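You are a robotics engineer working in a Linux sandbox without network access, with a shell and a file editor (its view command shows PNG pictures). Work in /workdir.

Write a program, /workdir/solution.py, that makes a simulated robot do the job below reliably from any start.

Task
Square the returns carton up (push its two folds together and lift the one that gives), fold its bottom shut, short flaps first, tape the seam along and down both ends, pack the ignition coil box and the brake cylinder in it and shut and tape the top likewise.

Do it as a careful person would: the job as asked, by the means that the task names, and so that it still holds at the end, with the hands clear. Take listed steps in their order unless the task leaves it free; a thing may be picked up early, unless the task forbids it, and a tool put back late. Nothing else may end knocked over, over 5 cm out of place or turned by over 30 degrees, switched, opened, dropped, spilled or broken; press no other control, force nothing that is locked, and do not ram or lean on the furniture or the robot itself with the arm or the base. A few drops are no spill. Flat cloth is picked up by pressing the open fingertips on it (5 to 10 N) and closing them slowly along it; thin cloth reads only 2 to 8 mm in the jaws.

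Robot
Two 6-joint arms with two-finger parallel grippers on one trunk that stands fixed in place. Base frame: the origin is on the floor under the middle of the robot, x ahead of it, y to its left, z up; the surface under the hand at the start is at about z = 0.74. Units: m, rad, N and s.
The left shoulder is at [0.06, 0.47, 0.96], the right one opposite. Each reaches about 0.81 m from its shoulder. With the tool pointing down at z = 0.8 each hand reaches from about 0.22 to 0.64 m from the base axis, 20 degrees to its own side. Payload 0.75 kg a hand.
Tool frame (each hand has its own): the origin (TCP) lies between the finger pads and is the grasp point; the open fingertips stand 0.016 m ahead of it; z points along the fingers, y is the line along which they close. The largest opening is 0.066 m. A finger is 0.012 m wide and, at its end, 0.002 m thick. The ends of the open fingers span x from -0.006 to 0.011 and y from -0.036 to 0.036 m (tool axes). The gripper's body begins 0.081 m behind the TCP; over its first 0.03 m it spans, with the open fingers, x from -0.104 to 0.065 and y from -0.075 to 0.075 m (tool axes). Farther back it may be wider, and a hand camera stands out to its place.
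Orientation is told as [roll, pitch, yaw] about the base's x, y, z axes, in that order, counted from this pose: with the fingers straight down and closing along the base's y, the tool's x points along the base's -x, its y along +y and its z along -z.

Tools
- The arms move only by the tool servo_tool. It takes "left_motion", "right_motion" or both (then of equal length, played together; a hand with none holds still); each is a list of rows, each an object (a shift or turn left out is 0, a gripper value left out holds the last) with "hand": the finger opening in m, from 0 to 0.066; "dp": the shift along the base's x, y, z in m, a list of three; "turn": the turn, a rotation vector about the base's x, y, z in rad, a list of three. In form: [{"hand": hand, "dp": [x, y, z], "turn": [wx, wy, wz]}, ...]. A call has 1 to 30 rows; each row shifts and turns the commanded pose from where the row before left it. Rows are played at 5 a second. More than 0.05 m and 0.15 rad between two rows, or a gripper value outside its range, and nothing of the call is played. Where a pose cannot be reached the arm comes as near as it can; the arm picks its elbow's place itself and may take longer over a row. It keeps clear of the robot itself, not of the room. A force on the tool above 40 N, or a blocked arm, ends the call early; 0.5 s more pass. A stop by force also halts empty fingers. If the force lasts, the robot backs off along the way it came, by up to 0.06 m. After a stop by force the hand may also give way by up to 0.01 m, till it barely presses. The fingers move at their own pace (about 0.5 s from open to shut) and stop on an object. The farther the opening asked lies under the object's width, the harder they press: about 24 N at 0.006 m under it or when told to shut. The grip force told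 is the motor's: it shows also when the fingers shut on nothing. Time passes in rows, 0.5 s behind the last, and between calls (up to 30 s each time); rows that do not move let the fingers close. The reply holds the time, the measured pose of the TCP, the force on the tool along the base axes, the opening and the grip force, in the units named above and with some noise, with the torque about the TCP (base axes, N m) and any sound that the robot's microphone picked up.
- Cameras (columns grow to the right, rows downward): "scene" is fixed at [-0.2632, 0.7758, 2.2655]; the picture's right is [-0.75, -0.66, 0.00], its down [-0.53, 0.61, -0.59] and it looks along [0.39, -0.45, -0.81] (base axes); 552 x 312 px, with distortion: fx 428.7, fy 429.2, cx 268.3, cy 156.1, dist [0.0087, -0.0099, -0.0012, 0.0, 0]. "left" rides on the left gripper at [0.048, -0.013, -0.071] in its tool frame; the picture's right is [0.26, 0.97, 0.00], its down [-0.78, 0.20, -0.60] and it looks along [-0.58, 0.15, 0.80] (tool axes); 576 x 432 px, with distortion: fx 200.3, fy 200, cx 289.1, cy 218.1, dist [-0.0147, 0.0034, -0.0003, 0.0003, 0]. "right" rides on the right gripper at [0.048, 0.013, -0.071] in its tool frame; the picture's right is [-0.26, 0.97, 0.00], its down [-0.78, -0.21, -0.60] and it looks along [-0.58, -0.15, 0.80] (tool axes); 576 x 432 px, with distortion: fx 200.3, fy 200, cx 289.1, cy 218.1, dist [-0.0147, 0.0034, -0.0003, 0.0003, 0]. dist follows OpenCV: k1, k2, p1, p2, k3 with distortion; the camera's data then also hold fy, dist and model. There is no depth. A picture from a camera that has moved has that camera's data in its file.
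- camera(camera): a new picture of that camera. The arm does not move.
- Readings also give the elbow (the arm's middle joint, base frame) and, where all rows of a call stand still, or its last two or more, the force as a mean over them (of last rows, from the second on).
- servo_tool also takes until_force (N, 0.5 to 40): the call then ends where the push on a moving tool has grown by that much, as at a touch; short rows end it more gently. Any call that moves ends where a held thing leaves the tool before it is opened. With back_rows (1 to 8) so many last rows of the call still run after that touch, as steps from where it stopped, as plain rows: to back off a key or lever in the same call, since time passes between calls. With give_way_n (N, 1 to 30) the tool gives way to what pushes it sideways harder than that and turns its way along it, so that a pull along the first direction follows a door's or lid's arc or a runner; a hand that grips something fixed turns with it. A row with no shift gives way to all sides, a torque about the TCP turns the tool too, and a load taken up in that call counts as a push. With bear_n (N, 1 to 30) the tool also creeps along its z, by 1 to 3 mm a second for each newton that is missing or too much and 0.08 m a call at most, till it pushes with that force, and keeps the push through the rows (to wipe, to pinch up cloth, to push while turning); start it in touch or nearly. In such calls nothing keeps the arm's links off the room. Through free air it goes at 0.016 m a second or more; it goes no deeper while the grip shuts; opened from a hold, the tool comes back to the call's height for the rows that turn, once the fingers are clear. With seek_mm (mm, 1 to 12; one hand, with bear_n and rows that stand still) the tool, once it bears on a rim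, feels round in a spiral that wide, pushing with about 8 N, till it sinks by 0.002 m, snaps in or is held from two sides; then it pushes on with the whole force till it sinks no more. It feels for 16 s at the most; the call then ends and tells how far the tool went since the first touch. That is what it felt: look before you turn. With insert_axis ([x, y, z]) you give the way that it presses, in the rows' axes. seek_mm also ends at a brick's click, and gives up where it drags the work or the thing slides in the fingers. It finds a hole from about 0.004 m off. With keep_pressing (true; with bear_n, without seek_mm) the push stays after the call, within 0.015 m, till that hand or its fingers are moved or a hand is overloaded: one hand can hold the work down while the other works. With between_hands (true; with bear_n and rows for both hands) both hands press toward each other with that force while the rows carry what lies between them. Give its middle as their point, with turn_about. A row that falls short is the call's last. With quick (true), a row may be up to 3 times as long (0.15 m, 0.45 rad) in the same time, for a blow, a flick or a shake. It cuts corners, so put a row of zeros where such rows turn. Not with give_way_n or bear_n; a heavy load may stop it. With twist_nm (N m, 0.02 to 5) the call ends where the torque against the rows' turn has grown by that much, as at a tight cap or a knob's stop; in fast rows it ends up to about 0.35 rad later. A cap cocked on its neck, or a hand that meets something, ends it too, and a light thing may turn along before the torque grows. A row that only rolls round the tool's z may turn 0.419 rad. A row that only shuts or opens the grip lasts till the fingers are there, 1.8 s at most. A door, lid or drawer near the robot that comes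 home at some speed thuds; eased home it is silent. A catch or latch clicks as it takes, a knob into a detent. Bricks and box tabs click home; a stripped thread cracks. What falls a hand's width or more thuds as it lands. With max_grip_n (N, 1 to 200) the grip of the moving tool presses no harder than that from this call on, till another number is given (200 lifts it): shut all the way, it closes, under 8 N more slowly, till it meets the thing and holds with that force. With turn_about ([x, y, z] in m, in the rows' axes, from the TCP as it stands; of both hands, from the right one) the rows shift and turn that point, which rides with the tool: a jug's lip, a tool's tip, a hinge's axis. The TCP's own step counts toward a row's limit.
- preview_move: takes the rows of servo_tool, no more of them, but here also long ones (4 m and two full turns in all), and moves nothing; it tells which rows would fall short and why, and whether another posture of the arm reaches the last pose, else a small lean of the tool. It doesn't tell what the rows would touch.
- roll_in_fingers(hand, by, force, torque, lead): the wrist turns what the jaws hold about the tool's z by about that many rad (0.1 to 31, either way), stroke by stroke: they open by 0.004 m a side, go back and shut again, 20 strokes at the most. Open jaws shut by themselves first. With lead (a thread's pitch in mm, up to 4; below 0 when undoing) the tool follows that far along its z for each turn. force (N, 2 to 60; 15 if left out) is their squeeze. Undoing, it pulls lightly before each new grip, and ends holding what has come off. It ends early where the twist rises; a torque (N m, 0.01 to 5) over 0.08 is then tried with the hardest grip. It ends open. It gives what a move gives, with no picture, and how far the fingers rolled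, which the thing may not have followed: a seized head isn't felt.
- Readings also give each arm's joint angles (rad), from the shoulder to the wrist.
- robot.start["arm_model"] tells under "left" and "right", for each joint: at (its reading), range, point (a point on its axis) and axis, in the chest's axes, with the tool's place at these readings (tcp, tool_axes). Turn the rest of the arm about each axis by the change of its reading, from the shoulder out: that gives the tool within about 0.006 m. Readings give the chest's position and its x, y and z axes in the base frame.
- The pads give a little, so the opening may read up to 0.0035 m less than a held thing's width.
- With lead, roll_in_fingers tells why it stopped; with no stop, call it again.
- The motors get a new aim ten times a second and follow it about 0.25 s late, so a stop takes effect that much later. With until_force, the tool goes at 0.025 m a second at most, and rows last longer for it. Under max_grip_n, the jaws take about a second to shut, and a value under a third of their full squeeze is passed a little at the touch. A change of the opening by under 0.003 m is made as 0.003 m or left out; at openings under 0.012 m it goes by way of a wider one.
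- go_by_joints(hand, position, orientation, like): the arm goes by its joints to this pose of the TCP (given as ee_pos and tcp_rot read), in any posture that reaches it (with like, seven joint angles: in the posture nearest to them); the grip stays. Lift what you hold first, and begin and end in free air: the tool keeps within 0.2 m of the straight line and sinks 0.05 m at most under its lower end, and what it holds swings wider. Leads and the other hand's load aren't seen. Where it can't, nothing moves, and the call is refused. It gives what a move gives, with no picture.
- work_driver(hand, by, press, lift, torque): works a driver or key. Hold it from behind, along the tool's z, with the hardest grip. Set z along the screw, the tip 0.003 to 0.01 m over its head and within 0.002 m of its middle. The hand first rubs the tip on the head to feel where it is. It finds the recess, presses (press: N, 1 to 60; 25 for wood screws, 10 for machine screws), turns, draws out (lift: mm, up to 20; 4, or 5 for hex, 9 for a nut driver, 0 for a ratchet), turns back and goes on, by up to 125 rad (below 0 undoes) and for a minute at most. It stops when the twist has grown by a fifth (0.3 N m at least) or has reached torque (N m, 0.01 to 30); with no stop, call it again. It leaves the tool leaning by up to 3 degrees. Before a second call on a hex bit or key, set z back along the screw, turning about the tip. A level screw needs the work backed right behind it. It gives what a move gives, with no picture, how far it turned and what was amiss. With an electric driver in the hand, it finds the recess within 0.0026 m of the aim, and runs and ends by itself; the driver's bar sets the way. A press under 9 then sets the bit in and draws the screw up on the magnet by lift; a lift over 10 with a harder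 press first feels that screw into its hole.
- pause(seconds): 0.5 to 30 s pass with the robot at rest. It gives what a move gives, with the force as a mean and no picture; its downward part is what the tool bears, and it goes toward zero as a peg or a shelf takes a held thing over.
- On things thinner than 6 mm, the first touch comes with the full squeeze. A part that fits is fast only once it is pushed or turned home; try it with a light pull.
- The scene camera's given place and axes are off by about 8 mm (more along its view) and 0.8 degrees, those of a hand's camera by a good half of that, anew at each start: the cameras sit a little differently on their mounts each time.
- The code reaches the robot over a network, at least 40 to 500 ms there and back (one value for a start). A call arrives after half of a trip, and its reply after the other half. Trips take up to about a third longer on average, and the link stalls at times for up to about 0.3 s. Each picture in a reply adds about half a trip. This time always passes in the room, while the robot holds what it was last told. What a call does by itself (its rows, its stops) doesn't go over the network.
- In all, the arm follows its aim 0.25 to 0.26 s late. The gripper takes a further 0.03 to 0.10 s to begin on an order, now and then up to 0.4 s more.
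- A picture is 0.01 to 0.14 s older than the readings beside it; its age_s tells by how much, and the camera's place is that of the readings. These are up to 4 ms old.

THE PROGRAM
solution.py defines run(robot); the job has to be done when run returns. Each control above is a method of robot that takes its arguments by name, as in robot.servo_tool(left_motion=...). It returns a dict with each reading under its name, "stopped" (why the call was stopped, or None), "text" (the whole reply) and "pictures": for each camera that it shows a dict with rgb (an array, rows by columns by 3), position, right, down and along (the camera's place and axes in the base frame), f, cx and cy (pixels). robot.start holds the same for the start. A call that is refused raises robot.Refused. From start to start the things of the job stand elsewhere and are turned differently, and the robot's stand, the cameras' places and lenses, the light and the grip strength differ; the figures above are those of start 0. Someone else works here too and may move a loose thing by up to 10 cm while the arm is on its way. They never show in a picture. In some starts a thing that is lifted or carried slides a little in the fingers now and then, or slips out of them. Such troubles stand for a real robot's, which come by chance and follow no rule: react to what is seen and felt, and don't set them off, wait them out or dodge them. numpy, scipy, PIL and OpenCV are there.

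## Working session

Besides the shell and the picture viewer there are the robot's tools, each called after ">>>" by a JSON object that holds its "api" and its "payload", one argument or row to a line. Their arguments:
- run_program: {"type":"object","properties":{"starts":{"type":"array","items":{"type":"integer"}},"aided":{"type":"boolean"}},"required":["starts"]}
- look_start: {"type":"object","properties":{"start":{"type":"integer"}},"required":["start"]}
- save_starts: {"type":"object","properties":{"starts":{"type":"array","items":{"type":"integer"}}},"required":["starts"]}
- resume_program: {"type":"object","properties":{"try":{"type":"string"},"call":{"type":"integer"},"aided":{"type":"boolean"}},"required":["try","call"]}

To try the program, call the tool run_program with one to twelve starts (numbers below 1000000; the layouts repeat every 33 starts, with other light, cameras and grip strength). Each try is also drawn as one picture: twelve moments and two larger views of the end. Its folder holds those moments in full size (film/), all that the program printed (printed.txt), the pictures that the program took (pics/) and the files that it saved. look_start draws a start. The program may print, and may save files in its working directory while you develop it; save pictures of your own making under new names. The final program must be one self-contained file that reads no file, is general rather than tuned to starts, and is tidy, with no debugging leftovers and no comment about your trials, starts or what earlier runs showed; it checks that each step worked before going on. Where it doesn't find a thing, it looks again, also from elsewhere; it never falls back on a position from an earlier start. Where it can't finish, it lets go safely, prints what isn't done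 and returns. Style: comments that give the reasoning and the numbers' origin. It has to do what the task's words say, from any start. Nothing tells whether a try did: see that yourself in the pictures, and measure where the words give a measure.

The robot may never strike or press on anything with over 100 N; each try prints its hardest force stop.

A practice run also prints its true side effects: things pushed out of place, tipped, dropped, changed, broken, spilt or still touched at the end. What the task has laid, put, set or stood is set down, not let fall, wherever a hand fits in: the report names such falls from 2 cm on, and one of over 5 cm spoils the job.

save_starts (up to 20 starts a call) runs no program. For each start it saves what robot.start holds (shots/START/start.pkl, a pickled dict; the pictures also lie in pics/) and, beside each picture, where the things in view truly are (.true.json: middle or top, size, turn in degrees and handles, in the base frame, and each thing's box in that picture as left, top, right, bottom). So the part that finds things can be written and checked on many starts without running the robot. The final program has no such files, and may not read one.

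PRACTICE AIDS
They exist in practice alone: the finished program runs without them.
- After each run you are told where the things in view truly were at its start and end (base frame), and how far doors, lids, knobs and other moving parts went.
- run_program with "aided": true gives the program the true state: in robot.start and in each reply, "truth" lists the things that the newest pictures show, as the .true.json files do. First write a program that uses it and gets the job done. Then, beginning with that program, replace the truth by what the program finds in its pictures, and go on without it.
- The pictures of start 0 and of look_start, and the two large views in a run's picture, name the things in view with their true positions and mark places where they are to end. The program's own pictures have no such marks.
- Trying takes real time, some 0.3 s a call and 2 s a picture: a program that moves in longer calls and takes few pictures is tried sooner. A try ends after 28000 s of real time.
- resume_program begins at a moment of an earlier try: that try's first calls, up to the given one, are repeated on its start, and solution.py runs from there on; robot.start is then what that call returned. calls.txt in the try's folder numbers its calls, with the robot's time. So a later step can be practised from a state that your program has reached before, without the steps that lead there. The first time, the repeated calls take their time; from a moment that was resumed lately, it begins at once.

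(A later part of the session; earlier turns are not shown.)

```bash
cd /workdir; cat src/p1_arm.py
```

```text
import contextlib
import copy
import functools
import itertools
import math
import re

import cv2
import numpy as np
from scipy.ndimage import map_coordinates
from scipy.optimize import minimize
from scipy.spatial.transform import Rotation

# ---------------------------------------------------------------------------------------------- geometry

rad, norm = np.radians, np.linalg.norm


def V(*values):
    return np.array(values, float)


X, Y, Z = np.eye(3)
DOWN = np.diag([-1., 1, -1])  # the tool's axes at roll = pitch = yaw = 0


def unit(v):
    return v / norm(v)


def turn(w):
    return cv2.Rodrigues(np.array(w, float))[0]


def turn_between(A, B):
    return Rotation.from_matrix(B @ A.T).as_rotvec()


def about(axis, degrees):
    return turn(axis * rad(degrees))


def heading(azimuth, elevation):
    """The unit vector with these angles in degrees: azimuth from x toward y, elevation upward."""
    a, e = rad(azimuth), rad(elevation)
    return V(math.cos(a) * math.cos(e), math.sin(a) * math.cos(e), math.sin(e))


def frame(z, x):
    """Axes with this z, and with an x as near to the given one as can be."""
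    z = unit(z)
    x = unit(x - z * (x @ z))
    return np.column_stack([x, np.cross(z, x), z])


def between(a, b, share):
    """A pose is a pair (place, axes)."""
    return a[0] + (b[0] - a[0]) * share, turn(turn_between(a[1], b[1]) * share) @ a[1]


def shifted(pose, shift):
    return pose[0] + shift, pose[1]


def backed(pose, distance):
    return shifted(pose, -distance * pose[1][:, 2])


def chain(a, b):
    return a[0] + a[1] @ b[0], a[1] @ b[1]


def inverse(pose):
    return -pose[1].T @ pose[0], pose[1].T


def steps_needed(a, b, shift, angle):
    return int(max(norm(b[0] - a[0]) / shift, norm(turn_between(a[1], b[1])) / angle)) + 1


def stack(rows):
    return tuple(np.array(column) for column in zip(*rows))


def block(low, high):
    return (V(*low) + high) / 2, np.eye(3), (V(*high) - low) / 2


def corners(box):
    return box[0] + (V(*itertools.product((-1, 1), repeat=3)) * box[2]) @ box[1].T


def box_distance(points, boxes):
    """From each point to each box. Boxes are (middles, axes, half sizes)."""
    middle, axes, half = boxes
    out = abs(np.einsum('nbi,bij->nbj', points[:, None] - middle, axes)) - half
    return norm(np.maximum(out, 0), axis=2) + np.minimum(out.max(2), 0)


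class Trouble(Exception):
    """A step did not work and may be tried again; the text says why."""


class GiveUp(Exception):
    """A step has been tried as often as is worth while."""


# ---------------------------------------------------------------------------------------------- one arm

LEFT, RIGHT = 'left', 'right'
SIDE = {LEFT: 1, RIGHT: -1}
TIP, OPEN = .016, .066
# Link lengths and joint ranges as in robot.start['arm_model']. The third of the seven readings never moves.
UPPER, UPPER_BEND, FORE, HAND = math.hypot(.3, .05955), math.atan2(.05955, .3), .3, .1999
Q_MIN, Q_MAX = V(-3.054, -1.815, .035, -3.054, -1.832, -3.054), V(3.054, 1.221, 3.106, 3.054, 2.199, 3.054)


class Arm:
    """Kinematics. 'Told' poses are what the motors say; true ones include the errors found by calibrate()."""

    # How large the errors may be: joint zeros, shoulder shift and tilt, camera shift and turn on its mount.
    SPREAD = V(.012, .012, .012, .04, .02, .05, *[.004] * 3, *[.005] * 3, *[.005] * 3, *[.007] * 3)

    STIFFNESS = V(140, 280, 280, 110, 130, 50)  # N m a rad, from the forces read at known lags

    def __init__(self, hand):
        self.side = SIDE[hand]
        self.shoulder = V(.06, .47 * self.side, .96)
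        self.error = np.zeros(18)

    def links(self, q):
        """The told TCP, tool axes, elbow and wrist."""
        m = -self.side
        base = turn(Z * m * q[0])
        elbow = self.shoulder + base @ V(math.sin(q[1] + UPPER_BEND), 0, math.cos(q[1] + UPPER_BEND)) * UPPER
        fore = base @ turn(Y * (q[1] + q[2]))
        wrist = elbow + fore[:, 2] * FORE
        R = fore @ turn(Z * m * q[3]) @ turn(Y * q[4]) @ turn(Z * m * q[5])
        return wrist + R[:, 2] * HAND, R, elbow, wrist

    def told(self, q):
        return self.links(q)[:2]

    def true(self, q, error=None):
        e = self.error if error is None else error
        p, R = self.told(q + e[:6])
        tilt = turn(e[9:12])
        return self.shoulder + e[6:9] + tilt @ (p - self.shoulder), tilt @ R

    def camera(self, q, mount, error=None):
        e = self.error if error is None else error
        p, R = self.true(q, e)
        return p + R @ (mount[0] + e[12:15]), R @ turn(e[15:18]) @ mount[1]

    def joints(self, pose):
        """The readings that put the tool truly at this pose, or None. The wrist always stays bent the way it
        starts, as the servo cannot pass through a straight wrist."""
        m, back = -self.side, turn(-self.error[9:12])
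        R = back @ pose[1]
        w = back @ (pose[0] - self.shoulder - self.error[6:9]) - R[:, 2] * HAND
        d = norm(w)
        if not .1 < d < UPPER + FORE - .002:
            return None
        swing, slope = math.atan2(w[1], w[0]), math.atan2(math.hypot(w[0], w[1]), w[2])
        upper = slope - math.acos((UPPER ** 2 + d ** 2 - FORE ** 2) / (2 * UPPER * d))
        fore = slope + math.acos((FORE ** 2 + d ** 2 - UPPER ** 2) / (2 * FORE * d))
        W = (turn(Z * swing) @ turn(Y * fore)).T @ R
        q = V(m * swing, upper - UPPER_BEND, fore - upper + UPPER_BEND, m * math.atan2(W[1, 2], W[0, 2]),
              math.acos(np.clip(W[2, 2], -1, 1)), m * math.atan2(W[2, 1], -W[2, 0])) - self.error[:6]
        return q if (q > Q_MIN + .02).all() and (q < Q_MAX - .02).all() and q[2] > .4 and q[4] > .08 else None

    def spare(self, pose):
        """By how much the pose is within reach; a joint's 0.1 rad count as 0.01 m."""
        q = self.joints(pose)
        if q is None:
            return -1
        return min(UPPER + FORE - norm(self.links(q + self.error[:6])[3] - self.shoulder), *np.r_[q - Q_MIN, Q_MAX - q, q[4]] / 10)

    def give(self, q):
        """How far each joint sags below its command and how far friction lets it trail (rad). Both grow with
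        the weight's lever; the factors are a fit of readings against commands in free air."""
        p, _, elbow, wrist = self.links(q)
        outward = heading(np.degrees(-self.side * q[0]), 0)
        e, w, t = ((point - self.shoulder) @ outward for point in (elbow, wrist, p))
        lever = .8 * e + 1.2 * w + .4 * t
        sag = V(0, .0223 * lever, .0168 * (w - e + .4 * (t - e)), 0, .0075 * (t - w), 0)
        return sag, V(.0028, .003 + .0127 * abs(lever), .0071, .0023, .0033, 0)

    def yielding(self, q, force, point):
        """How far the joints' springs bend when the tool pushes with this force at this point of its own."""
        def place(q):
            p, R = self.told(q)
            return p + R @ point
        return (np.array([place(q + 1e-4 * d) for d in np.eye(6)]) - place(q)) @ force / 1e-4 / self.STIFFNESS

    def balls(self, q, width):
        """Balls (middles, radii) that fill the gripper and the forearm."""
        p, R = self.true(q)
        _, _, elbow, wrist = self.links(q + self.error[:6])
        rows = [(0, s * (width / 2 + y), z, r) for s in (1, -1)
                for y, z, r in ((0, .010, .006), (.003, -.004, .011), (.007, -.024, .018), (.01, -.055, .027))]
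        rows += [(0, y, -.096, .022) for y in (-.056, -.02, .02, .056)] + [(0, 0, z, .04) for z in (-.13, -.17, -.21)]
        rows += [(-.045, 0, -.122, .034), (-.075, 0, -.122, .034), (.048, -.013 * self.side, -.09, .022)]
        rows = np.array(rows)
        fore = np.linspace(wrist, elbow, 7)[1:]
        return np.vstack([p + rows[:, :3] @ R.T, fore]), np.r_[rows[:, 3], [.045] * 6]


# ---------------------------------------------------------------------------------------------- both arms

class Hands:
    """Moves the tools along true poses. The servo takes steps from its last command, so that command is kept
    here (sent), beside the pose that is wanted (aim). The joints are springs: the lag of the tool behind its
    aim tells how hard it presses, about 1.2 N a mm downward and 0.6 N a mm sideways."""

    def __init__(self, robot):
        self.robot, self.reply = robot, robot.start
        self.arm = {h: Arm(h) for h in SIDE}
        self.q, self.lead, self.sent, self.aim, self.push, self.heard = {}, {}, {}, {}, {}, ''
        self.holding = set()  # the hands that are meant to have something between their fingers
        self.nose = {h: Z * TIP for h in SIDE}  # the point that pushes, in the tool's axes
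        self.burden = {h: (0 * Z, 0 * Z) for h in SIDE}  # the force that bears a held thing, and its middle
        for h in SIDE:
            self.take_over(h)

    def joints(self, h):
        return np.delete(self.reply[h + '_joint angles'], 2)

    def pose(self, h):
        return self.arm[h].true(self.joints(h))

    def width(self, h):
        return self.reply[h + '_width']

    def lag(self, h):
        return self.pose(h)[0] - self.aim[h][0]

    def take_over(self, h, stopped=False):
        """Goes on from where the arm is. A stop sets the command there too; else it lies above by the sag."""
        arm, q = self.arm[h], self.joints(h)
        self.q[h], self.aim[h], self.lead[h], self.push[h] = q, self.pose(h), np.zeros(6), np.zeros(3)
        self.sent[h] = arm.told(q if stopped else q - arm.give(q)[0])

    def call(self, tool, **arguments):
        reply = getattr(self.robot, tool)(**arguments)
        if tool != 'camera':  # a picture comes without readings
            self.reply, self.heard = reply, self.heard + reply['text']
        return reply

    def commands(self, h, path, push):
        """For each pose the command that gets the tool there against sag and friction, while its push goes
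        evenly over into the given one."""
        arm, q, lead, out = self.arm[h], self.q[h], self.lead[h], []
        for pose, force in zip(path, np.linspace(self.push[h], push, len(path) + 1)[1:]):
            new = arm.joints(pose)
            if new is None or abs(new - q).max() > 1.2:
                raise Trouble(f'the {h} hand cannot reach {np.round(pose[0], 2)}')
            sag, friction = arm.give(new)
            q, lead = new, np.clip(lead + 6 * (new - q), -friction, friction)
            bend = sum(arm.yielding(q, *load) for load in ((force, self.nose[h]), self.burden[h]) if load[0].any())
            out.append((arm.told(q + lead - sag + bend), q, lead, pose, force))
        return out

    def send(self, commands, grip, options):
        """Sends the commands as rows within the servo's limits. The servo also stops where it thinks that a held
        thing has left the fingers; if they only brushed something or still hold it, both hands go on."""
        rows, before = [dict(self.sent)], dict(self.sent)
        for i in range(len(next(iter(commands.values())))):
            last = rows[-1]
            n = max(steps_needed(last[h], commands[h][i], .048, .145) for h in commands)
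            rows += [{h: between(last[h], commands[h][i], (k + 1) / n) for h in commands} for k in range(n)]
        for first in range(1, len(rows), 30):
            motions = {h + '_motion': [] for h in commands}
            for row, h in itertools.product(rows[first:first + 30], commands):
                motions[h + '_motion'].append({'dp': (row[h][0] - self.sent[h][0]).tolist(),
                                               'turn': turn_between(self.sent[h][1], row[h][1]).tolist()})
                self.sent[h] = row[h]
            for h in grip if first == 1 else ():
                motions[h + '_motion'][0]['hand'] = float(grip[h])
            widths = {h: self.width(h) for h in self.holding}
            reply = self.call('servo_tool', **motions, **options)
            if reply['stopped'] or 'as far as the arm can' in reply['text']:
                kept = dict(self.aim), dict(self.push)
                for h in SIDE if reply['stopped'] else commands:
                    self.take_over(h, bool(reply['stopped']))
                left = re.search(r'row (\d+) \((\w+) hand\): the held thing left', reply['stopped'] or '')
                if not left or any(self.width(h) < max(widths[h] - .005, .012) for h in widths):
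                    raise Trouble(f"a move was cut short ({reply['stopped'] or 'out of reach'})")
                self.aim, self.push = kept
                rest = rows[min(first + int(left[1]) - 1, len(rows) - 1):]
                return self.send({h: [row.get(h, before[h]) for row in rest] for h in SIDE}, {}, options)

    def play(self, paths, grip=None, push=None, free=False, **options):
        """Plays the hands' paths in step. free says that they end touching nothing, so that what lag is left
        can be taken out of the next command."""
        count = max(map(len, paths.values()))
        push = {h: np.zeros(3) if free else self.push[h] for h in paths} | (push or {})
        plans = {h: self.commands(h, path + path[-1:] * (count - len(path)), push[h]) for h, path in paths.items()}
        self.send({h: [entry[0] for entry in plan] for h, plan in plans.items()}, grip or {}, options)
        for h, plan in plans.items():
            _, self.q[h], self.lead[h], self.aim[h], self.push[h] = plan[-1]
        for h in paths if free else ():
            off = turn_between(self.aim[h][1], self.pose(h)[1])
            self.sent[h] = self.sent[h][0] + .7 * self.lag(h), turn(.7 * off) @ self.sent[h][1]

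    def through(self, ways, step=.03, **options):
        """Straight lines through each hand's poses, at most step a row."""
        paths = {h: [self.aim[h]] for h in ways}
        for i in range(max(map(len, ways.values()))):
            ends = {h: (paths[h][-1], way[min(i, len(way) - 1)]) for h, way in ways.items()}
            n = max(steps_needed(a, b, step, min(.12, 8 * step)) for a, b in ends.values())
            for h, (a, b) in ends.items():
                paths[h] += [between(a, b, (k + 1) / n) for k in range(n)]
        self.play({h: path[1:] for h, path in paths.items()}, **options)

    def to(self, poses, step=.03, **options):
        self.through({h: [pose] for h, pose in poses.items()}, step, **options)

    def by(self, shifts, step=.03, **options):
        self.to({h: shifted(self.aim[h], shift) for h, shift in shifts.items()}, step, **options)

    def hold(self, hands, rows=2, **options):
        self.play({h: [self.aim[h]] * rows for h in hands}, **options)

    def grip(self, widths, rows=3, **options):
        self.hold(widths, rows, grip=widths, **options)

    def press(self, push, rows=4):
        self.hold(push, rows, push=push)

    def touch(self, hands, direction=-Z, reach=.015):
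        """Goes on in short steps till each tool stays behind, and makes that place its aim."""
        free = {h: self.lag(h) @ direction for h in hands}
        for _ in range(round(reach / .0025)):
            self.by({h: .0025 * direction for h in free})
            for h in [h for h in free if self.lag(h) @ direction < free[h] - .003]:
                self.aim[h] = shifted(self.aim[h], direction * (self.lag(h) @ direction))
                self.q[h] = self.arm[h].joints(self.aim[h])
                del free[h]
            if not free:
                return
        raise Trouble('a hand met nothing where it should have touched')

    def settle(self, hands, within=.001):
        """Takes out what lag friction has left in free air."""
        for _ in range(4):
            if max(norm(self.lag(h)) for h in hands) > within:
                self.hold(hands, 1, free=True)

    def sweep(self, h, start, end):
        """Joint angles evenly from start to end, close enough for one row each."""
        n = 1 + int(abs(end - start).max() / .13)
        while True:
            qs = np.linspace(start, end, n + 1)
            poses = [self.arm[h].told(q) for q in qs]
            if all(steps_needed(a, b, .04, .135) == 1 for a, b in zip(poses, poses[1:])):
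                return list(qs[1:])
            n += 1 + n // 5
```

```bash
cd /workdir; cat src/p5_tube.py
```

```text
# ---------------------------------------------------------------------------------------------- the carton's tube

def tip_at(origin, point, R):
    """The tool's pose with the end of its fingers at this point and these axes, both told in a thing's frame."""
    p, F = origin
    return backed((p + F @ point, F @ R), TIP)


def end_holds(middle, yaw, turned=0, lean=0, out=0., up=Z):
    """Both hands' poses on the carton's end walls. Their cameras point away from 'up', which turns with it, but for
    10 degrees that keep the wrists off their stops."""
    origin = middle, about(Z, yaw) @ about(Y, turned)
    return {h: tip_at(origin, .022 * up + Y * side * (LONG / 2 + BOARD + out),
                      about(Y, 10) @ about(X, side * lean) @ frame(-Y * side, -up)) for h, side in SIDE.items()}


class Tube(Workplace):

    def see_carton(self, *options):
        """Keeps the option that best fits two pictures, or more from elsewhere if it does not fit well."""
        hands = [h for h in SIDE if h not in self.holding]
        target, views = self.carton.pose()[0] + Z * .04, []
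        for turned, elevation, distance, span in ((50, 46, .34, (.05, .05, 0)), (95, 38, .36, (.1, .1, 20)),
                                                  (15, 65, .45, (.2, .2, 60))):
            ways = [(h, 180 - turned * SIDE[h]) for h in hands] + [(LEFT, 125 - turned)] * (len(hands) == 1)
            views += [self.look(h, target, azimuth, elevation, distance) for h, azimuth in ways]
            match, tried = Match(views, [cardboard], 4, DECK * (not self.carton.standing)), copy.deepcopy(options or [self.carton])
            scores = [option.search(match, span) for option in tried]
            fits = [(*tried[i].fit(views), i) for i in np.argsort(scores)[-3:] if scores[i] >= max(scores) - 300]
            hits, misses, i = max(fits, key=lambda fit: fit[0] - fit[1])
            best = tried[i]
            LOG('  see_carton', round(hits / (hits + misses + 1e-6), 2), hits, [int(f[0] - f[1]) for f in fits])
            if hits > max(40, 1.5 * misses):
                self.carton = best
                self.model()
                self.park(*hands)
                return best
        raise Trouble('the carton is not found')

    def stands_at(self, spot, within):
        """A degree of yaw counts as 2 mm."""
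        return norm((self.carton.state[[0, 1, 3]] - spot) * V(1, 1, .002)) < within

    def in_carton(self, spot):
        p, R = self.carton.pose()
        return self.carton.standing and (abs((spot[:2] - p[:2]) @ R[:2, :2]) < V(SHORT, LONG) / 2).all()

    def flat_spot(self):
        """Where to square the carton: 0.345 m ahead lets its flaps rise clear of the deck, and 0.175 m to the
        right leaves the left side of the table to the parts. It is shifted where the leaflet or the gun is near."""
        room = stack([PLATFORM, self.things['leaflet'], self.things[self.gun.name]])

        def score(spot):
            flat = Carton(*spot)
            gaps = [box_distance(outline_points((*flat.pose(), V(.136, .205, .004))), room)[:, 1:].min()]
            for h, side in SIDE.items():
                q = self.arm[h].joints(tip_at(on_table(*spot), Y * side * .217, frame(heading(-90 * side, -50), -X)))
                gaps.append(-1 if q is None else self.gap(h, q, 0, room))
            return min(*gaps, .025) - norm((spot - V(.345, -.175, 0)) * V(.2, .05, .0003))

        return max(map(np.array, itertools.product((.33, .345), np.arange(-.235, -.05, .02), range(-20, 21, 5))), key=score)

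    def drag_way(self, h, y, goal):
        """The poses of open fingertips over the flat carton, this far from its middle, here and at the goal. They
        keep as near its centre line as the deck and the reach allow; None where they do not."""
        gap = self.clearance(h, OPEN, carton=False)
        for ahead, lean in itertools.product((0, .04, -.04, .08, -.08), (0, 15)):
            way = []
            for spot in (self.carton.state[[0, 1, 3]], goal):
                point = chain(on_table(*spot), (V(ahead, y, .014), DOWN))[0]
                outward = unit((point - self.arm[h].shoulder) * V(1, 1, 0))
                way.append(backed((point, about(np.cross(outward, Z), lean) @ frame(-Z, -outward)), TIP))
            if all(self.arm[h].spare(pose) > .01 and gap(self.arm[h].joints(pose)) > .012
                   for pose in (*way, shifted(way[0], Z * .05))):
                return way

    def drag_flat(self, goal):
        """Slides the flat carton under the fingertips, which grip it better than the table does (0.55 times the
        load). Only two hands can turn it; where the left one does not reach, the right one brings it nearer."""
        ways = {h: self.drag_way(h, .16 * side, goal) for h, side in SIDE.items()}
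        if None in ways.values():
            goal = np.r_[goal[:2], self.carton.state[3]]
            ways = {RIGHT: self.drag_way(RIGHT, 0, goal)}
        if None in ways.values():
            raise Trouble('the flat carton cannot be reached')
        for h, (start, _) in ways.items():
            self.travel(h, shifted(start, Z * (.045 + SHORT * math.sin(rad(self.carton.state[4])))), OPEN)
        self.to({h: shifted(start, Z * .006) for h, (start, _) in ways.items()}, .008)
        self.touch(ways, reach=.02)
        self.press({h: 5 * unit(end[0] - start[0]) - 10 * Z for h, (start, end) in ways.items()})
        self.to({h: (V(*end[0][:2], self.aim[h][0][2]), end[1]) for h, (_, end) in ways.items()}, .01)
        self.press({h: -3 * Z for h in ways})
        self.by({h: Z * .1 for h in ways}, .015, free=True)
        self.carton.state[[0, 1, 3]] = goal

    def folds(self):
        """A frame on the table at the lying carton's left fold, and where in it the right fold is at an angle."""
        p, R = self.carton.pose()
        origin = V(*p[:2], TABLE) + R @ Y * (LONG + SHORT * math.cos(rad(self.carton.state[4]))) / 2, R
        return origin, lambda angle: V(0, -LONG - SHORT * math.cos(rad(angle)), BOARD + SHORT * math.sin(rad(angle)))

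    def set_fold(self, origin, angle):
        self.carton.state[:2] = (origin[0] - origin[1] @ Y * (LONG + SHORT * math.cos(rad(angle))) / 2)[:2]
        self.carton.state[4] = angle

    def fingertips_down(self, origin, places, slope=50):
        """Sets shut fingertips on the table just outside these places; gives their poses moved in to the places."""
        poses = {h: tip_at(origin, place, frame(heading(-90 * SIDE[h], -slope), -X)) for h, place in places.items()}
        out = {h: SIDE[h] * origin[1][:, 1] for h in places}
        for h in places:
            self.travel(h, shifted(poses[h], .012 * out[h] + .04 * Z), 0)
        self.to({h: shifted(poses[h], .008 * out[h] + .006 * Z) for h in places}, .006)
        self.touch(places)
        return {h: (V(*poses[h][0][:2], self.aim[h][0][2]), poses[h][1]) for h in places}

    def open_flat(self, height=.0084, force=22):
        """Pushes the two folds together and lifts the right one, which gives. The push has a lever of only
        3.5 mm on the creases, so it must go into the lower board on the left and the upper one on the right."""
        origin, fold = self.folds()
        R = origin[1]
        poses = self.fingertips_down(origin, {LEFT: Y * .003, RIGHT: Y * (fold(2)[1] - .003)})

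        def lifted(angle):
            return shifted(poses[RIGHT], Z * height + R @ (fold(angle) - fold(2)))

        self.to({LEFT: shifted(poses[LEFT], R @ V(0, .004, .001)), RIGHT: shifted(lifted(2), -.004 * R[:, 1])}, .003,
                free=True)
        self.settle([RIGHT])
        for angle, push in ((2, 3), (2, 10), (3, force), (12, force), (25, .6 * force), (40, 6), (55, 4), (70, 3), (85, 3)):
            self.to({LEFT: poses[LEFT], RIGHT: lifted(angle)}, .006, push={h: -push * SIDE[h] * R[:, 1] for h in SIDE})
        self.hold([RIGHT], 20)
        self.through({RIGHT: [shifted(lifted(a), -.004 * Z) for a in (70, 55, 40, 28)]}, .008, push={RIGHT: 0 * Z})
        self.by({h: R @ V(0, .04 * SIDE[h], .01) for h in SIDE}, .01, free=True)
        self.by({h: Z * .08 for h in SIDE}, free=True)
        self.set_fold(origin, 25)

    def overfold(self):
        """The creases spring back by about 45 degrees, so the tube is folded on to its stop at 135. The right
        hand's open jaws straddle the right fold. Up to upright the lower fingertip pushes the wall. Then the left
        hand has to make way, and only the table's friction (0.55 times the load) bears the creases. So the upper
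        fingertip presses on the top and drags it, while the lower one swings clear: together they would wedge."""
        origin, fold = self.folds()
        R, start = origin[1], self.carton.state[4]

        def straddle(angle, back=0., up=0.):
            slope = np.interp(angle, (90, 96, 135), (45, 60, 82))
            middle = fold(angle) + V(0, .043, BOARD + up) - OPEN / 2 * heading(90, 90 - slope)
            return backed(tip_at(origin, middle, frame(heading(90, -slope), -X)), back)

        stop = self.fingertips_down(origin, {LEFT: Y * .005}, 44)[LEFT]
        self.to({LEFT: shifted(stop, Z * .001)}, .003)
        self.travel(RIGHT, straddle(start, .07), OPEN)
        self.to({RIGHT: straddle(start, .01)}, .01, free=True)
        self.through({RIGHT: [straddle(a, .002, .006) for a in np.linspace(start, 90, 7)]}, .008, push={RIGHT: 4 * R[:, 1]})
        self.to({RIGHT: straddle(90)}, .002, push={RIGHT: 5 * R[:, 1] - 8 * Z})
        self.to({RIGHT: straddle(96)}, .004, push={RIGHT: 4 * R[:, 1] - 17 * Z})
        self.hold([RIGHT], 15)
        self.by({LEFT: R @ Y * .015}, .003)
        self.through({LEFT: [shifted(self.aim[LEFT], R @ V(0, y, z)) for y, z in ((.03, .03), (.13, .14))]}, .02, free=True)
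        self.through({RIGHT: [straddle(a) for a in (105, 115, 125, 135)]}, .006, push={RIGHT: 3 * R[:, 1] - 14 * Z})
        self.hold([RIGHT], 25)
        self.through({RIGHT: [straddle(a) for a in (125, 115, 105, 97)]}, .006, push={RIGHT: -3 * Z})
        self.to({RIGHT: straddle(88, .01)}, .004, free=True)
        self.to({RIGHT: straddle(88, .08)}, .015, free=True)
        self.set_fold(origin, 88)

    def carry(self, spot, angle=0):
        """Takes the carton between both hands by its end walls, turns it by the angle about its long axis (at 90
        the side that faces the robot goes up) and stands it on the spot. The left hand is open and the right one shut,
        since three points always bear where four may not; the left fingertips lie 66 mm apart, so their friction
        turns the carton. Near the table the hands lean, by less than the 15 degrees up to which the tips grip."""
        c = self.carton
        p, flip = c.pose()[0], abs(angle) == 180
        new = Carton(*spot, True, c.state[4], *c.state[5:].reshape(2, 4)[::-1 if angle else 1])
        goal, hands = new.pose()[0], functools.partial(end_holds, up=-Z if flip else Z)

        def squeeze(yaw):
            return {h: -12 * side * heading(yaw + 90, 0) for h, side in SIDE.items()}

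        yaw, high = c.state[3], TABLE + .2 if angle else p[2] + .006
        lean = (20, -12) if flip else (12, 0) if angle else (12, 12)
        for h, pose in hands(p + Z * .01, yaw, 0, lean[0], .04).items():
            self.travel(h, pose, OPEN * (h == LEFT))
        self.to(hands(p - Z * .005, yaw, 0, lean[0], .008), .01, free=True)
        self.to(hands(p, yaw, 0, lean[0]), .002, push=squeeze(yaw))
        if (self.lag(RIGHT) - self.lag(LEFT)) @ heading(yaw + 90, 0) > .018:
            raise Trouble('the carton is not between the hands')
        self.to(hands(V(*p[:2], high), yaw, 0, 0 if angle else 12), .012)
        for share in np.linspace(0, 1, 4)[1:]:
            now = yaw + share * (spot[2] - yaw)
            self.to(hands(V(*(p + share * (goal - p))[:2], high), now, share * angle, 0 if angle else 12), .015,
                    push=squeeze(now))
        self.to(hands(goal + Z * (.015 if angle else .005), spot[2], angle, lean[1]), .01)
        self.to(hands(goal - Z * .004, spot[2], angle, lean[1]), .003)
        self.to(hands(goal, spot[2], angle, lean[1], .01), .003, free=True)
        self.to(hands(goal + Z * .02, spot[2], angle, lean[1], .05), .015, free=True)
        self.carton = new
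```

```bash
cd /workdir; cat src/p4_place.py
```

```text
# ---------------------------------------------------------------------------------------------- moving and looking

PARK = {h: (V(.35, .42 * side, 1.09), DOWN) for h, side in SIDE.items()}

# Middles and spans (x, y, yaw) of the table beside the carton, within the arms' reach.
PARTS_AREA, GUN_AREA = (V(.52, .25, 0), (.28, .23, 90)), (V(.48, -.66, 0), (.23, .2, 60))


class Workplace(Hands):
    """Knows what stands around, finds clear ways through it, and takes pictures."""

    def __init__(self, robot):
        super().__init__(robot)
        self.carton, self.table, self.gun_place, self.casts = None, None, None, {}
        self.gun = Thing('tape gun', .029, GUN)
        self.coil, self.brake = Thing('ignition coil box', 0, COIL_BOX), Thing('brake cylinder', 0, BRAKE_CYLINDER)
        self.load = {h: np.zeros((0, 4)) for h in SIDE}  # balls that fill what a hand holds, in the tool's axes
        # Boxes by name. Till it is seen, the leaflet is taken to stand as near as leaves room for the flat carton.
        self.things = leaflet_boxes((.45, -.15, 0), .4)

    def room(self, carton=True):
        boxes = [TABLE_TOP, *DECK, *self.things.values()]
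        return stack(boxes + (list(zip(*self.carton.boards())) if carton and self.carton else []))

    def balls(self, h, q, width=None):
        middles, radii = self.arm[h].balls(q, self.width(h) if width is None else width)
        p, R = self.arm[h].true(q)
        return np.vstack([middles, p + self.load[h][:, :3] @ R.T]), np.r_[radii, self.load[h][:, 3]]

    def gap(self, h, q, width, room):
        middles, radii = self.arm[h].balls(q, width)
        return (box_distance(middles, room).min(1) - radii).min()

    def clearance(self, h, width=None, carton=True):
        """A function that tells how far the arm at joint angles q is from the room and from the other arm."""
        other = LEFT if h == RIGHT else RIGHT
        room, (others, sizes) = self.room(carton), self.balls(other, self.joints(other))

        def gap(q):
            middles, radii = self.balls(h, q, width)
            apart = (norm(middles[:, None] - others, axis=2) - sizes).min(1) - .01
            return (np.minimum(box_distance(middles, room).min(1), apart) - radii).min()
        return gap

    def travel(self, h, pose, width=None, margin=.025):
        """Goes to the pose by the joints, by way of up to two raised poses if the direct way is not clear."""
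        arm, gap = self.arm[h], self.clearance(h, None if width is None else max(width, self.width(h)))
        start, goal = self.q[h], arm.joints(pose)
        if goal is None:
            raise Trouble(f'the {h} hand cannot reach {np.round(pose[0], 2)}')
        ends = [(arm.true(q)[0], gap(q)) for q in (start, goal)]

        def clear(a, b):  # near an end the way may be as tight as the end itself
            return all(gap(q) > min(margin, *(g - .003 + .2 * norm(arm.true(q)[0] - p) for p, g in ends))
                       for q in self.sweep(h, a, b))

        def raised(pose):
            poses = [shifted(backed(pose, back), Z * up + Y * SIDE[h] * out)
                     for back, up, out in itertools.product((0, .06), (0, .06, .13, .22), (0, .12))]
            return [q for q in map(arm.joints, poses[1:] + [PARK[h]]) if q is not None and gap(q) > margin]

        ways = [[start, goal]]
        if not clear(start, goal):
            firsts = [start] + [q for q in raised(self.aim[h]) if clear(start, q)]
            lasts = [goal] + [q for q in raised(pose) if clear(q, goal)]
            park = arm.joints(PARK[h])
            ways = [[start, a, *c, b, goal] for a in firsts for b in lasts for c in ([], [park])]
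            ways.sort(key=lambda way: norm(np.diff(way, axis=0) * V(2, 2, 2, 1, 1, .5), axis=1).sum())
        for way in ways:
            if all(clear(a, b) for a, b in zip(way[1:-2], way[2:-1])):
                path = [q for a, b in zip(way, way[1:]) if a is not b for q in self.sweep(h, a, b)]
                return self.play({h: [arm.true(q) for q in path + [goal]]},
                                 grip=None if width is None else {h: width}, free=True)
        raise Trouble(f'no clear way for the {h} hand to {np.round(pose[0], 2)}')

    def park(self, *hands):
        for h in hands:
            if norm(self.aim[h][0] - PARK[h][0]) > .01:
                self.travel(h, PARK[h], 0)

    def let_go(self, h):
        self.holding.discard(h)
        self.load[h], self.nose[h], self.burden[h] = np.zeros((0, 4)), Z * TIP, (0 * Z, 0 * Z)

    def retreat(self):
        """After a mishap: takes the pushes off and draws the hands back and up, as far as they can go."""
        for h in SIDE:
            with contextlib.suppress(Trouble):
                self.to({h: self.pose(h)}, .01, push={h: 0 * Z})
            if self.width(h) < .01:
                self.let_go(h)
        for h in SIDE:
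            for back, up in ((0, .12), (0, .06)) if h in self.holding else ((.03, .1), (.07, .04), (.04, 0)):
                with contextlib.suppress(Trouble):
                    self.to({h: shifted(backed(self.aim[h], back), Z * up)}, .015, free=True)
                    break
        for h in [h for h in SIDE if h not in self.holding]:
            with contextlib.suppress(Trouble):
                self.park(h)

    def hiding(self, camera, loads=True):
        """Boxes that hold the parts of the arms that the camera may see."""
        boxes = []
        for h, arm in self.arm.items():
            q, (p, R), spare = self.joints(h), self.pose(h), .001 if h == camera else .008
            parts = [((0, s * (self.width(h) / 2 + half[1] - .003), z), half) for s in (1, -1) for z, half in (
                (.008, (.011, .005, .01)), (-.01, (.017, .009, .01)), (-.03, (.025, .013, .011)), (-.06, (.03, .016, .02)))]
            parts += [(ball[:3], [.85 * ball[3]] * 3) for ball in self.load[h] if loads]
            if h != camera:
                parts += [((0, 0, -.096), (.024, .077, .017)), ((-.02, 0, -.15), (.085, .035, .075))]
                _, _, elbow, wrist = arm.links(q)
                boxes += [((a + b) / 2, frame(b - a, V(.1, .2, 1)), V(.05, .05, norm(b - a) / 2 + .04))
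                          for a, b in ((elbow, wrist), (arm.shoulder, elbow))]
            boxes += [(p + R @ V(*middle), R, V(*half) + spare) for middle, half in parts]
        return boxes

    def picture(self, camera):
        view = View(self.call('camera', camera=camera)['pictures'][camera], self.casts.get(camera))
        view.hidden, self.casts[camera] = self.hiding(camera), view.cast
        if camera in SIDE:
            view.hand, view.q = camera, self.joints(camera)
            p, R = self.arm[camera].told(view.q)
            view.mount = R.T @ (view.pose[0] - p), R.T @ view.pose[1]
            view.pose = self.arm[camera].camera(view.q, view.mount)
        return view

    def viewpoints(self, h, target, distances, elevations, azimuths=range(0, 360, 30)):
        """Joint angles, clear of everything, that put the target in the half of the picture that the fingers
        leave free: that is 5 degrees off the tool's axis, seen from the camera."""
        gap, out = self.clearance(h, 0), []
        for distance, elevation, azimuth, roll in itertools.product(distances, elevations, azimuths, range(0, 360, 40)):
            R = frame(-heading(azimuth, elevation), heading(azimuth + 90, 0)) @ about(Z, roll) @ about(Y, 5)
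            q = self.arm[h].joints((target + distance * heading(azimuth, elevation) - R @ V(.048, 0, -.071), R))
            if q is not None and q[4] > .3 and .6 < q[2] < 2.6 and q[1] > -.8 and abs(q[5]) < 2.7 and abs(q[3]) < 1.8 and gap(q) > .04:
                out.append(q)
        return out

    def look(self, h, target, azimuth, elevation, distance):
        """A picture from about this direction."""
        choice = self.viewpoints(h, target, (distance, distance + .08), (elevation - 10, elevation, elevation + 12),
                                 azimuth + V(-50, -25, 0, 25, 50))
        choice = choice or self.viewpoints(h, target, (distance, distance + .15), (35, 50, 65))
        wish = target + distance * heading(azimuth, elevation)

        def cost(q):
            p, R = self.arm[h].true(q)
            return 10 * norm(p + R @ V(.048, 0, -.071) - wish) + .3 * norm(q - self.q[h]) + abs(R[2, 1])

        for q in sorted(choice, key=cost)[:4]:
            with contextlib.suppress(Trouble):
                self.travel(h, self.arm[h].true(q), 0)
                return self.picture(h)
        raise Trouble(f'the {h} hand cannot look at {np.round(target, 2)}')

    def locate(self, thing, views, near, span, **options):
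        others = [*DECK, *self.things.values(), *zip(*self.carton.boards())]
        return thing.locate(views, near, span, self.table, others, **options)

    def find(self, h, thing, near, span, distance, **options):
        """Two pictures from above, and more from other sides while those do not show the thing."""
        self.things.pop(thing.name, None)
        views, toward = [], np.degrees(math.atan2(*(self.arm[h].shoulder[:2] - near[:2])[::-1]))
        for azimuths in ((-45, 45), (-100, 100)):
            views += [self.look(h, thing.box(near)[0], toward + azimuth, 62, distance) for azimuth in azimuths]
            quality = self.locate(thing, views, near, span, **options)
            LOG('  find', thing.name, thing.spot, round(quality, 2))
            if quality > .4:
                self.things[thing.name] = thing.box()
                return True
        thing.spot = None
        return False

    def see_thing(self, h, thing, areas, **options):
        """Measures it from near by: where it was last seen, else wherever it shows in one of the areas."""
        for area in [None, *areas]:
            if area:
                self.find(h, thing, *area, .42, **options)
            if thing.spot is not None and self.find(h, thing, thing.spot, (.1, .1, 30), .26, **options):
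                return
        raise Trouble(f'the {thing.name} is not found')

    def still_there(self, h, thing):
        """A last look from just above it, as someone may have moved it meanwhile."""
        others = [box for name, box in self.things.items() if name != thing.name]
        view = self.picture(h)
        gains = Match([view], thing.colours, 2, others).covered(placed(thing.pose(), thing.solids))
        quality = gains.sum() / (abs(gains).sum() + 50)
        LOG('  still there', thing.name, round(quality, 2), round(abs(gains).sum()))
        if quality < .3 and abs(gains).sum() > 100:
            raise Trouble(f'the {thing.name} has been moved')

    def find_flat_carton(self, lean):
        """Looks from above in three ways, with the arms out of the fixed camera's way."""
        self.park(*SIDE)
        views = [self.picture('scene'), self.picture(LEFT)]
        for place, pitch in ((V(.3, -.17, 1.13), 0), (V(.33, -.2, 1.13), -22)):
            self.travel(RIGHT, (place, about(X, lean) @ about(Y, pitch) @ DOWN))
            views.append(self.picture(RIGHT))
        self.carton = Carton(.38, -.2, 0)
        self.carton.search(Match(views, [cardboard], 4, DECK), (.2, .25, 40))

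    def calibrate(self):
        """Finds each arm's errors from ten pictures of the flat carton, taken in postures as unlike as can be.
        That brings the hands from 2 to 6 degrees off to within about 2 mm. Gives the pictures."""
        views = []
        for h in (RIGHT, LEFT):
            choice = np.array(self.viewpoints(h, self.carton.pose()[0], (.27, .35, .46), (48, 62, 78)))
            choice, weights = choice[[self.arm[h].true(q)[0][2] > .9 for q in choice]], V(1.5, 1.5, 1.5, 1.5, 1.5, .7)
            chosen = [choice[norm(choice - self.q[h], axis=1).argmin()]]
            while len(chosen) < 10:
                chosen.append(choice[norm((choice[:, None] - chosen) * weights, axis=2).min(1).argmax()])
            while chosen:
                q = chosen.pop(int(np.argmin(norm(chosen - self.q[h], axis=1))))
                self.travel(h, self.arm[h].true(q))
                views.append(self.picture(h))
            self.park(h)

        def scene(x):
            state, errors = self.carton.state.copy(), dict(zip(SIDE, x[3:].reshape(2, -1)))
            state[[0, 1, 3]] = x[:3]
            return self.carton.boards(state), [self.arm[v.hand].camera(v.q, v.mount, errors[v.hand]) for v in views]

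        x, hits = track(views, scene, np.r_[self.carton.state[[0, 1, 3]], np.zeros(36)],
                           np.r_[.03, .03, 6, Arm.SPREAD, Arm.SPREAD], (36, 28, 20, 14, 8, 5, 3, 3))
        LOG('calib', [(int(h.sum()), len(h)) for h in hits], x[:3], *np.round(x[3:].reshape(2, -1) * 1000).astype(int))
        if sum(h.sum() < .5 * len(h) for h in hits) > 1:
            raise Trouble('the flat carton is not found')
        self.carton.state[[0, 1, 3]] = x[:3]
        for h, error in zip(SIDE, x[3:].reshape(2, -1)):
            self.arm[h].error = error
            self.aim[h] = self.arm[h].true(self.q[h])
        for view in views:
            view.pose = self.arm[view.hand].camera(view.q, view.mount)
        return views

    def survey(self, views):
        """Maps the table, and finds the leaflet and where things lie that the hands must keep clear of."""
        views = views + [self.look(h, V(x, y, TABLE), azimuth, 58, .42) for h, x, y, azimuth in (
            (LEFT, .35, .25, 110), (LEFT, .5, .3, 200), (LEFT, .65, .2, 160), (RIGHT, .55, -.35, 215),
            (RIGHT, .45, -.65, 90), (RIGHT, .6, -.65, 170))]
        self.table = TableMap(views)
        self.things = leaflet_boxes(self.table.leaflet())
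        for h, thing, area in ((RIGHT, self.gun, GUN_AREA), (LEFT, self.coil, PARTS_AREA), (LEFT, self.brake, PARTS_AREA)):
            quality = self.locate(thing, views, *area)
            LOG('  survey', thing.name, thing.spot, round(quality, 2))
            if quality < .4 and not self.find(h, thing, *area, .42):
                raise Trouble(f'the {thing.name} is not found')
            self.things[thing.name] = thing.box()
        self.park(*SIDE)
```

```bash
cd /workdir; grep -n "rip\|snap\|TROUBLE" runs/096_start13/loud.txt | cut -c1-260 | head -40; echo; cat dev/harness.py
```

```text
307:- lay_strip #304 t709
340:      heard: rip
342:      heard: rip
346:      heard: snap
351:- lay_strip #344 t801
367:      heard: rip
373:!! TROUBLE lay_strip the tape does not stick
383:- lay_strip #367 t853
384:!! TROUBLE lay_strip no clear way for the right hand to [ 0.45 -0.55  1.15]
393:- lay_strip #370 t856
394:!! TROUBLE lay_strip no clear way for the right hand to [ 0.45 -0.55  1.15]
403:- lay_strip #373 t860
404:!! TROUBLE lay_strip no clear way for the right hand to [ 0.45 -0.55  1.15]


# ======================= development only
import pickle, base64, traceback, time, zlib
np.set_printoptions(suppress=True,precision=4,linewidth=250)
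_log=open('log.txt','w'); _n=[0]; _loud=open('loud.txt','w')
def LOG(*a):
    for f in (_log,_loud): f.write(' '.join(str(x) for x in a)+'\n'); f.flush()
def mm(v): return ','.join('%d'%round(1000*x) for x in v)
def TRACE(views,scene,points,edges,miss):
    boxes,poses=scene; _n[0]+=1
    for i,view in enumerate(views[:3]):
        im=view.rgb[:,:,::-1].copy(); k,n,uv,w,free=edges[i]; m=view.pixels(located(boxes,points,k),poses[i])
        for j in range(len(k)):
            cv2.circle(im,tuple(int(round(t)) for t in m[j]),1,((0,255,0) if free[j] else (255,255,0)) if w[j]>0 and abs(miss[i][j])<1.5 else (0,0,255) if free[j] else (255,0,255),-1)
        cv2.imwrite('fit%03d_%d.jpg'%(DEV[0].n,i),im)
DEV=[None,None]; RAW=[]
def SAVE(name,im): cv2.imwrite('%s%03d.jpg'%(name,DEV[0].n),im)
class Dev(Job):
    loud=False; raw=False; hp=None
    def call(s,tool,**kw):
        r=super().call(tool,**kw); s.n+=1; s.note(r); DEV[1]=r
        x=[l for l in r['text'].split('\n') if l and not l.startswith(('taken','left_','right_','chest','t: ','truth','stops so far')) and (s.raw or 'joints allow' not in l)]
        hp=[l for l in x if l.startswith('hardest press')]
        if hp==s.hp: x=[l for l in x if l not in hp]
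        elif hp: s.hp=hp
        if x and all(l.startswith('heard') and 'thud' not in l and 'crack' not in l for l in x): _loud.write('      '+x[0]+'\n')
        elif x: LOG('  NOTE #%d'%s.n,[l.replace('; the commanded pose is now the measured one','').replace(' (the readings are from after the stop)','')[:200] for l in x],*(['w',mm([s.width(h) for h in SIDE])] if r.get('stopped') else []))
        return r
    def play(s,paths,*a,**k):
        try: super().play(paths,*a,**k)
        finally:
            by=[x.name for x in traceback.extract_stack()[:-1] if x.name not in('play','through','to','by','hold','grip','press','w','persist')][-2:]
            o='#%d %s'%(s.n,'>'.join(by))
            for h in [h for h in SIDE if h in paths]: o+=' %s(%s) e%s F%s w%.0f'%(h[0].upper(),mm(s.pose(h)[0]),mm(s.lag(h)),mm(V(*s.reply[h+'_contact_force'])/1000),s.width(h)*1000)
            if RIGHT in s.holding and RIGHT in paths: o+=s.guntext()
            elif LEFT in s.holding or 'move_part' in by or 'rake_nearer' in by: o+=''.join(' %s(%s)y%d'%(n[0],mm(s.T[n]['centre']),s.T[n]['yaw']) for n in ('ignition coil box','brake cylinder') if n in s.seen)
            else: o+=s.real()
            _loud.write(o+'\n'); _loud.flush()
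    def note(s,r):
        t=r.get('truth') or []; s.seen=[x['name'].replace('returns carton ','') for x in t]; s.T.update(zip(s.seen,t))
    def real(s):
        T=s.T; o=''
        if 'left wall' in s.seen and 'right wall' in s.seen:
            a,b=(V(*T[n]['centre']) for n in ('left wall','right wall')); o+=' c(%s) y%.1f'%(mm((a+b)/2),(np.degrees(math.atan2(*(a-b)[1::-1])))%180-90)
        else:
            for n in ('left wall','right wall','back wall'):
                if n in s.seen: o+=' %s(%s)'%(n[0],mm(T[n]['centre'])); break
        for n in ['left wall','right wall','back wall']:
            if n in s.seen: o+=' W%g'%round(T[n]['now'] if n!='back wall' else 180-T[n]['now'],1); break
        for e in ['bottom','top']:
            o+=' '+e[0]+':'+','.join('%s%d'%(w[0],round(T[w+' '+e+' flap']['now'])) for w in ['left','right','front','back'] if w+' '+e+' flap' in s.seen)
        return o
    def tell(s,hands=(),tag=''):
        o='#%d t%.0f %s'%(s.n,s.reply['t'],tag)
        for h in hands: o+=' %s(%s) e%s F%s w%.0f'%(h[0].upper(),mm(s.pose(h)[0]),mm(s.lag(h)),mm(V(*s.reply[h+'_contact_force'])/1000),s.width(h)*1000)
        LOG(o+s.real())
    def dump(s,v):
        d={k:x for k,x in v.__dict__.items() if k not in('red','yellow','light','card')}; d['T']={k:s.T[k] for k in s.seen}; d['rgb']=cv2.imencode('.png',v.rgb)[1]; d['carton']=s.carton and (s.carton.standing,s.carton.state.copy()); d['things']=dict(s.things); d['by']=[x.name for x in traceback.extract_stack()[-6:-2]]; d['tool']={h:s.pose(h) for h in SIDE}; d['width']={h:s.width(h) for h in SIDE}
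        pickle.dump(d,open('view%03d.pkl'%s.n,'wb')); return v
    keep=False
    def picture(s,c):
        v=super().picture(c)
        return s.dump(v) if s.keep else v
    def gunpose(s):
        if 'red tape gun' not in s.seen: return None
        g=s.T['red tape gun']; p,R=s.pose(RIGHT); c=V(*g['centre']); h=V(*g['handles'][0])
        e=unit(c-h); n=unit(np.cross(e,R[:,1])); gx=turn(-n*.1808)@e; return h,np.column_stack([gx,np.cross(n,gx),n])
    def guntext(s):
        g=s.gunpose()
        if g is None: return ' unseen'
        p,R=chain(inverse(s.pose(RIGHT)),g); o=R.T@(.014*Z-p); r=chain(g,(ROLLER,np.eye(3))); r=chain(inverse(s.top()),r); a=-r[1][:,0]
        return ' p%.1f s%.1f tip %s w%.1f roller %s th%.0f'%(np.degrees(math.atan2(R[0,0],R[2,0])),np.degrees(math.asin(R[1,0])),mm(o),1000*s.width(RIGHT),mm(r[0]),np.degrees(math.atan2(a[2],-a[1])))
    def guntell(s,tag=''): LOG('   gun',tag,s.guntext())
    def model(s,tag=''):
        c=s.carton; LOG('   model',tag,'c(%s) y%.1f W%.1f'%(mm(c.pose()[0]),*c.state[3:5]),np.round(c.state[5:]).astype(int),'| true'+s.real())
    stop=99
    def persist(s,step,*a,**k):
        def w(*a):
            if s.n>s.n0: s.mark(step.__name__)
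            return step(*a)
        w.__name__=step.__name__; return super().persist(w,*a,**k)
    def stage(s,i,name):
        LOG('=====',i,name); s.now=i
        if i>=s.stop: s.mark('end'); raise SystemExit
    def mark(s,name):
        if 't' not in DEV[1]: s.call('pause',seconds=.5)
        d={k:v for k,v in s.__dict__.items() if k not in('robot','reply','views','gun','coil','brake','table','way_back')}; d['spots']={k:getattr(s,k).spot for k in ('gun','coil','brake')}; d['cells']=s.table and np.int8([s.table.cells,s.table.top])
        d['arm']={h:a.error for h,a in s.arm.items()}; d['carton']=s.carton and s.carton.__dict__
        pickle.dump(d,open('mark_%s_%d.pkl'%(name,s.n),'wb')); LOG('-',name,'#%d'%s.n,'t%.0f'%s.reply['t'])
def start_picture(robot): return dict(rgb=np.zeros((8,8,3),np.uint8),position=Z,right=X,down=Y,along=Z,f=1,cx=0,cy=0)
def run(robot):
    s=DEV[0]=Dev(robot); s.n=0; s.T={}; s.note(robot.start)
    if STATE:
        d=pickle.loads(zlib.decompress(base64.b64decode(STATE)))
        for h,e in d.pop('arm').items(): s.arm[h].error=e
        c=d.pop('carton')
        for k,v in d.pop('spots',{}).items(): getattr(s,k).spot=v
        if c: s.carton=Carton(0,0,0); s.carton.__dict__.update(c)
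        cells=d.pop('cells',None)
        if cells is not None: s.table=TableMap.__new__(TableMap); s.table.cells,s.table.top=cells[0],cells[1]>0; s.table.points=V(.1,-1.05,TABLE)+.005*np.stack([*np.indices((180,330)),np.zeros((180,330))],-1)
        s.__dict__.update(d)
    s.n0=s.n
    try: main(s)
    except SystemExit: pass
    except Exception: LOG('\n'.join(l for l in traceback.format_exc().split('\n') if '^' not in l and '~~' not in l)[-500:]); s.tell(SIDE)
```

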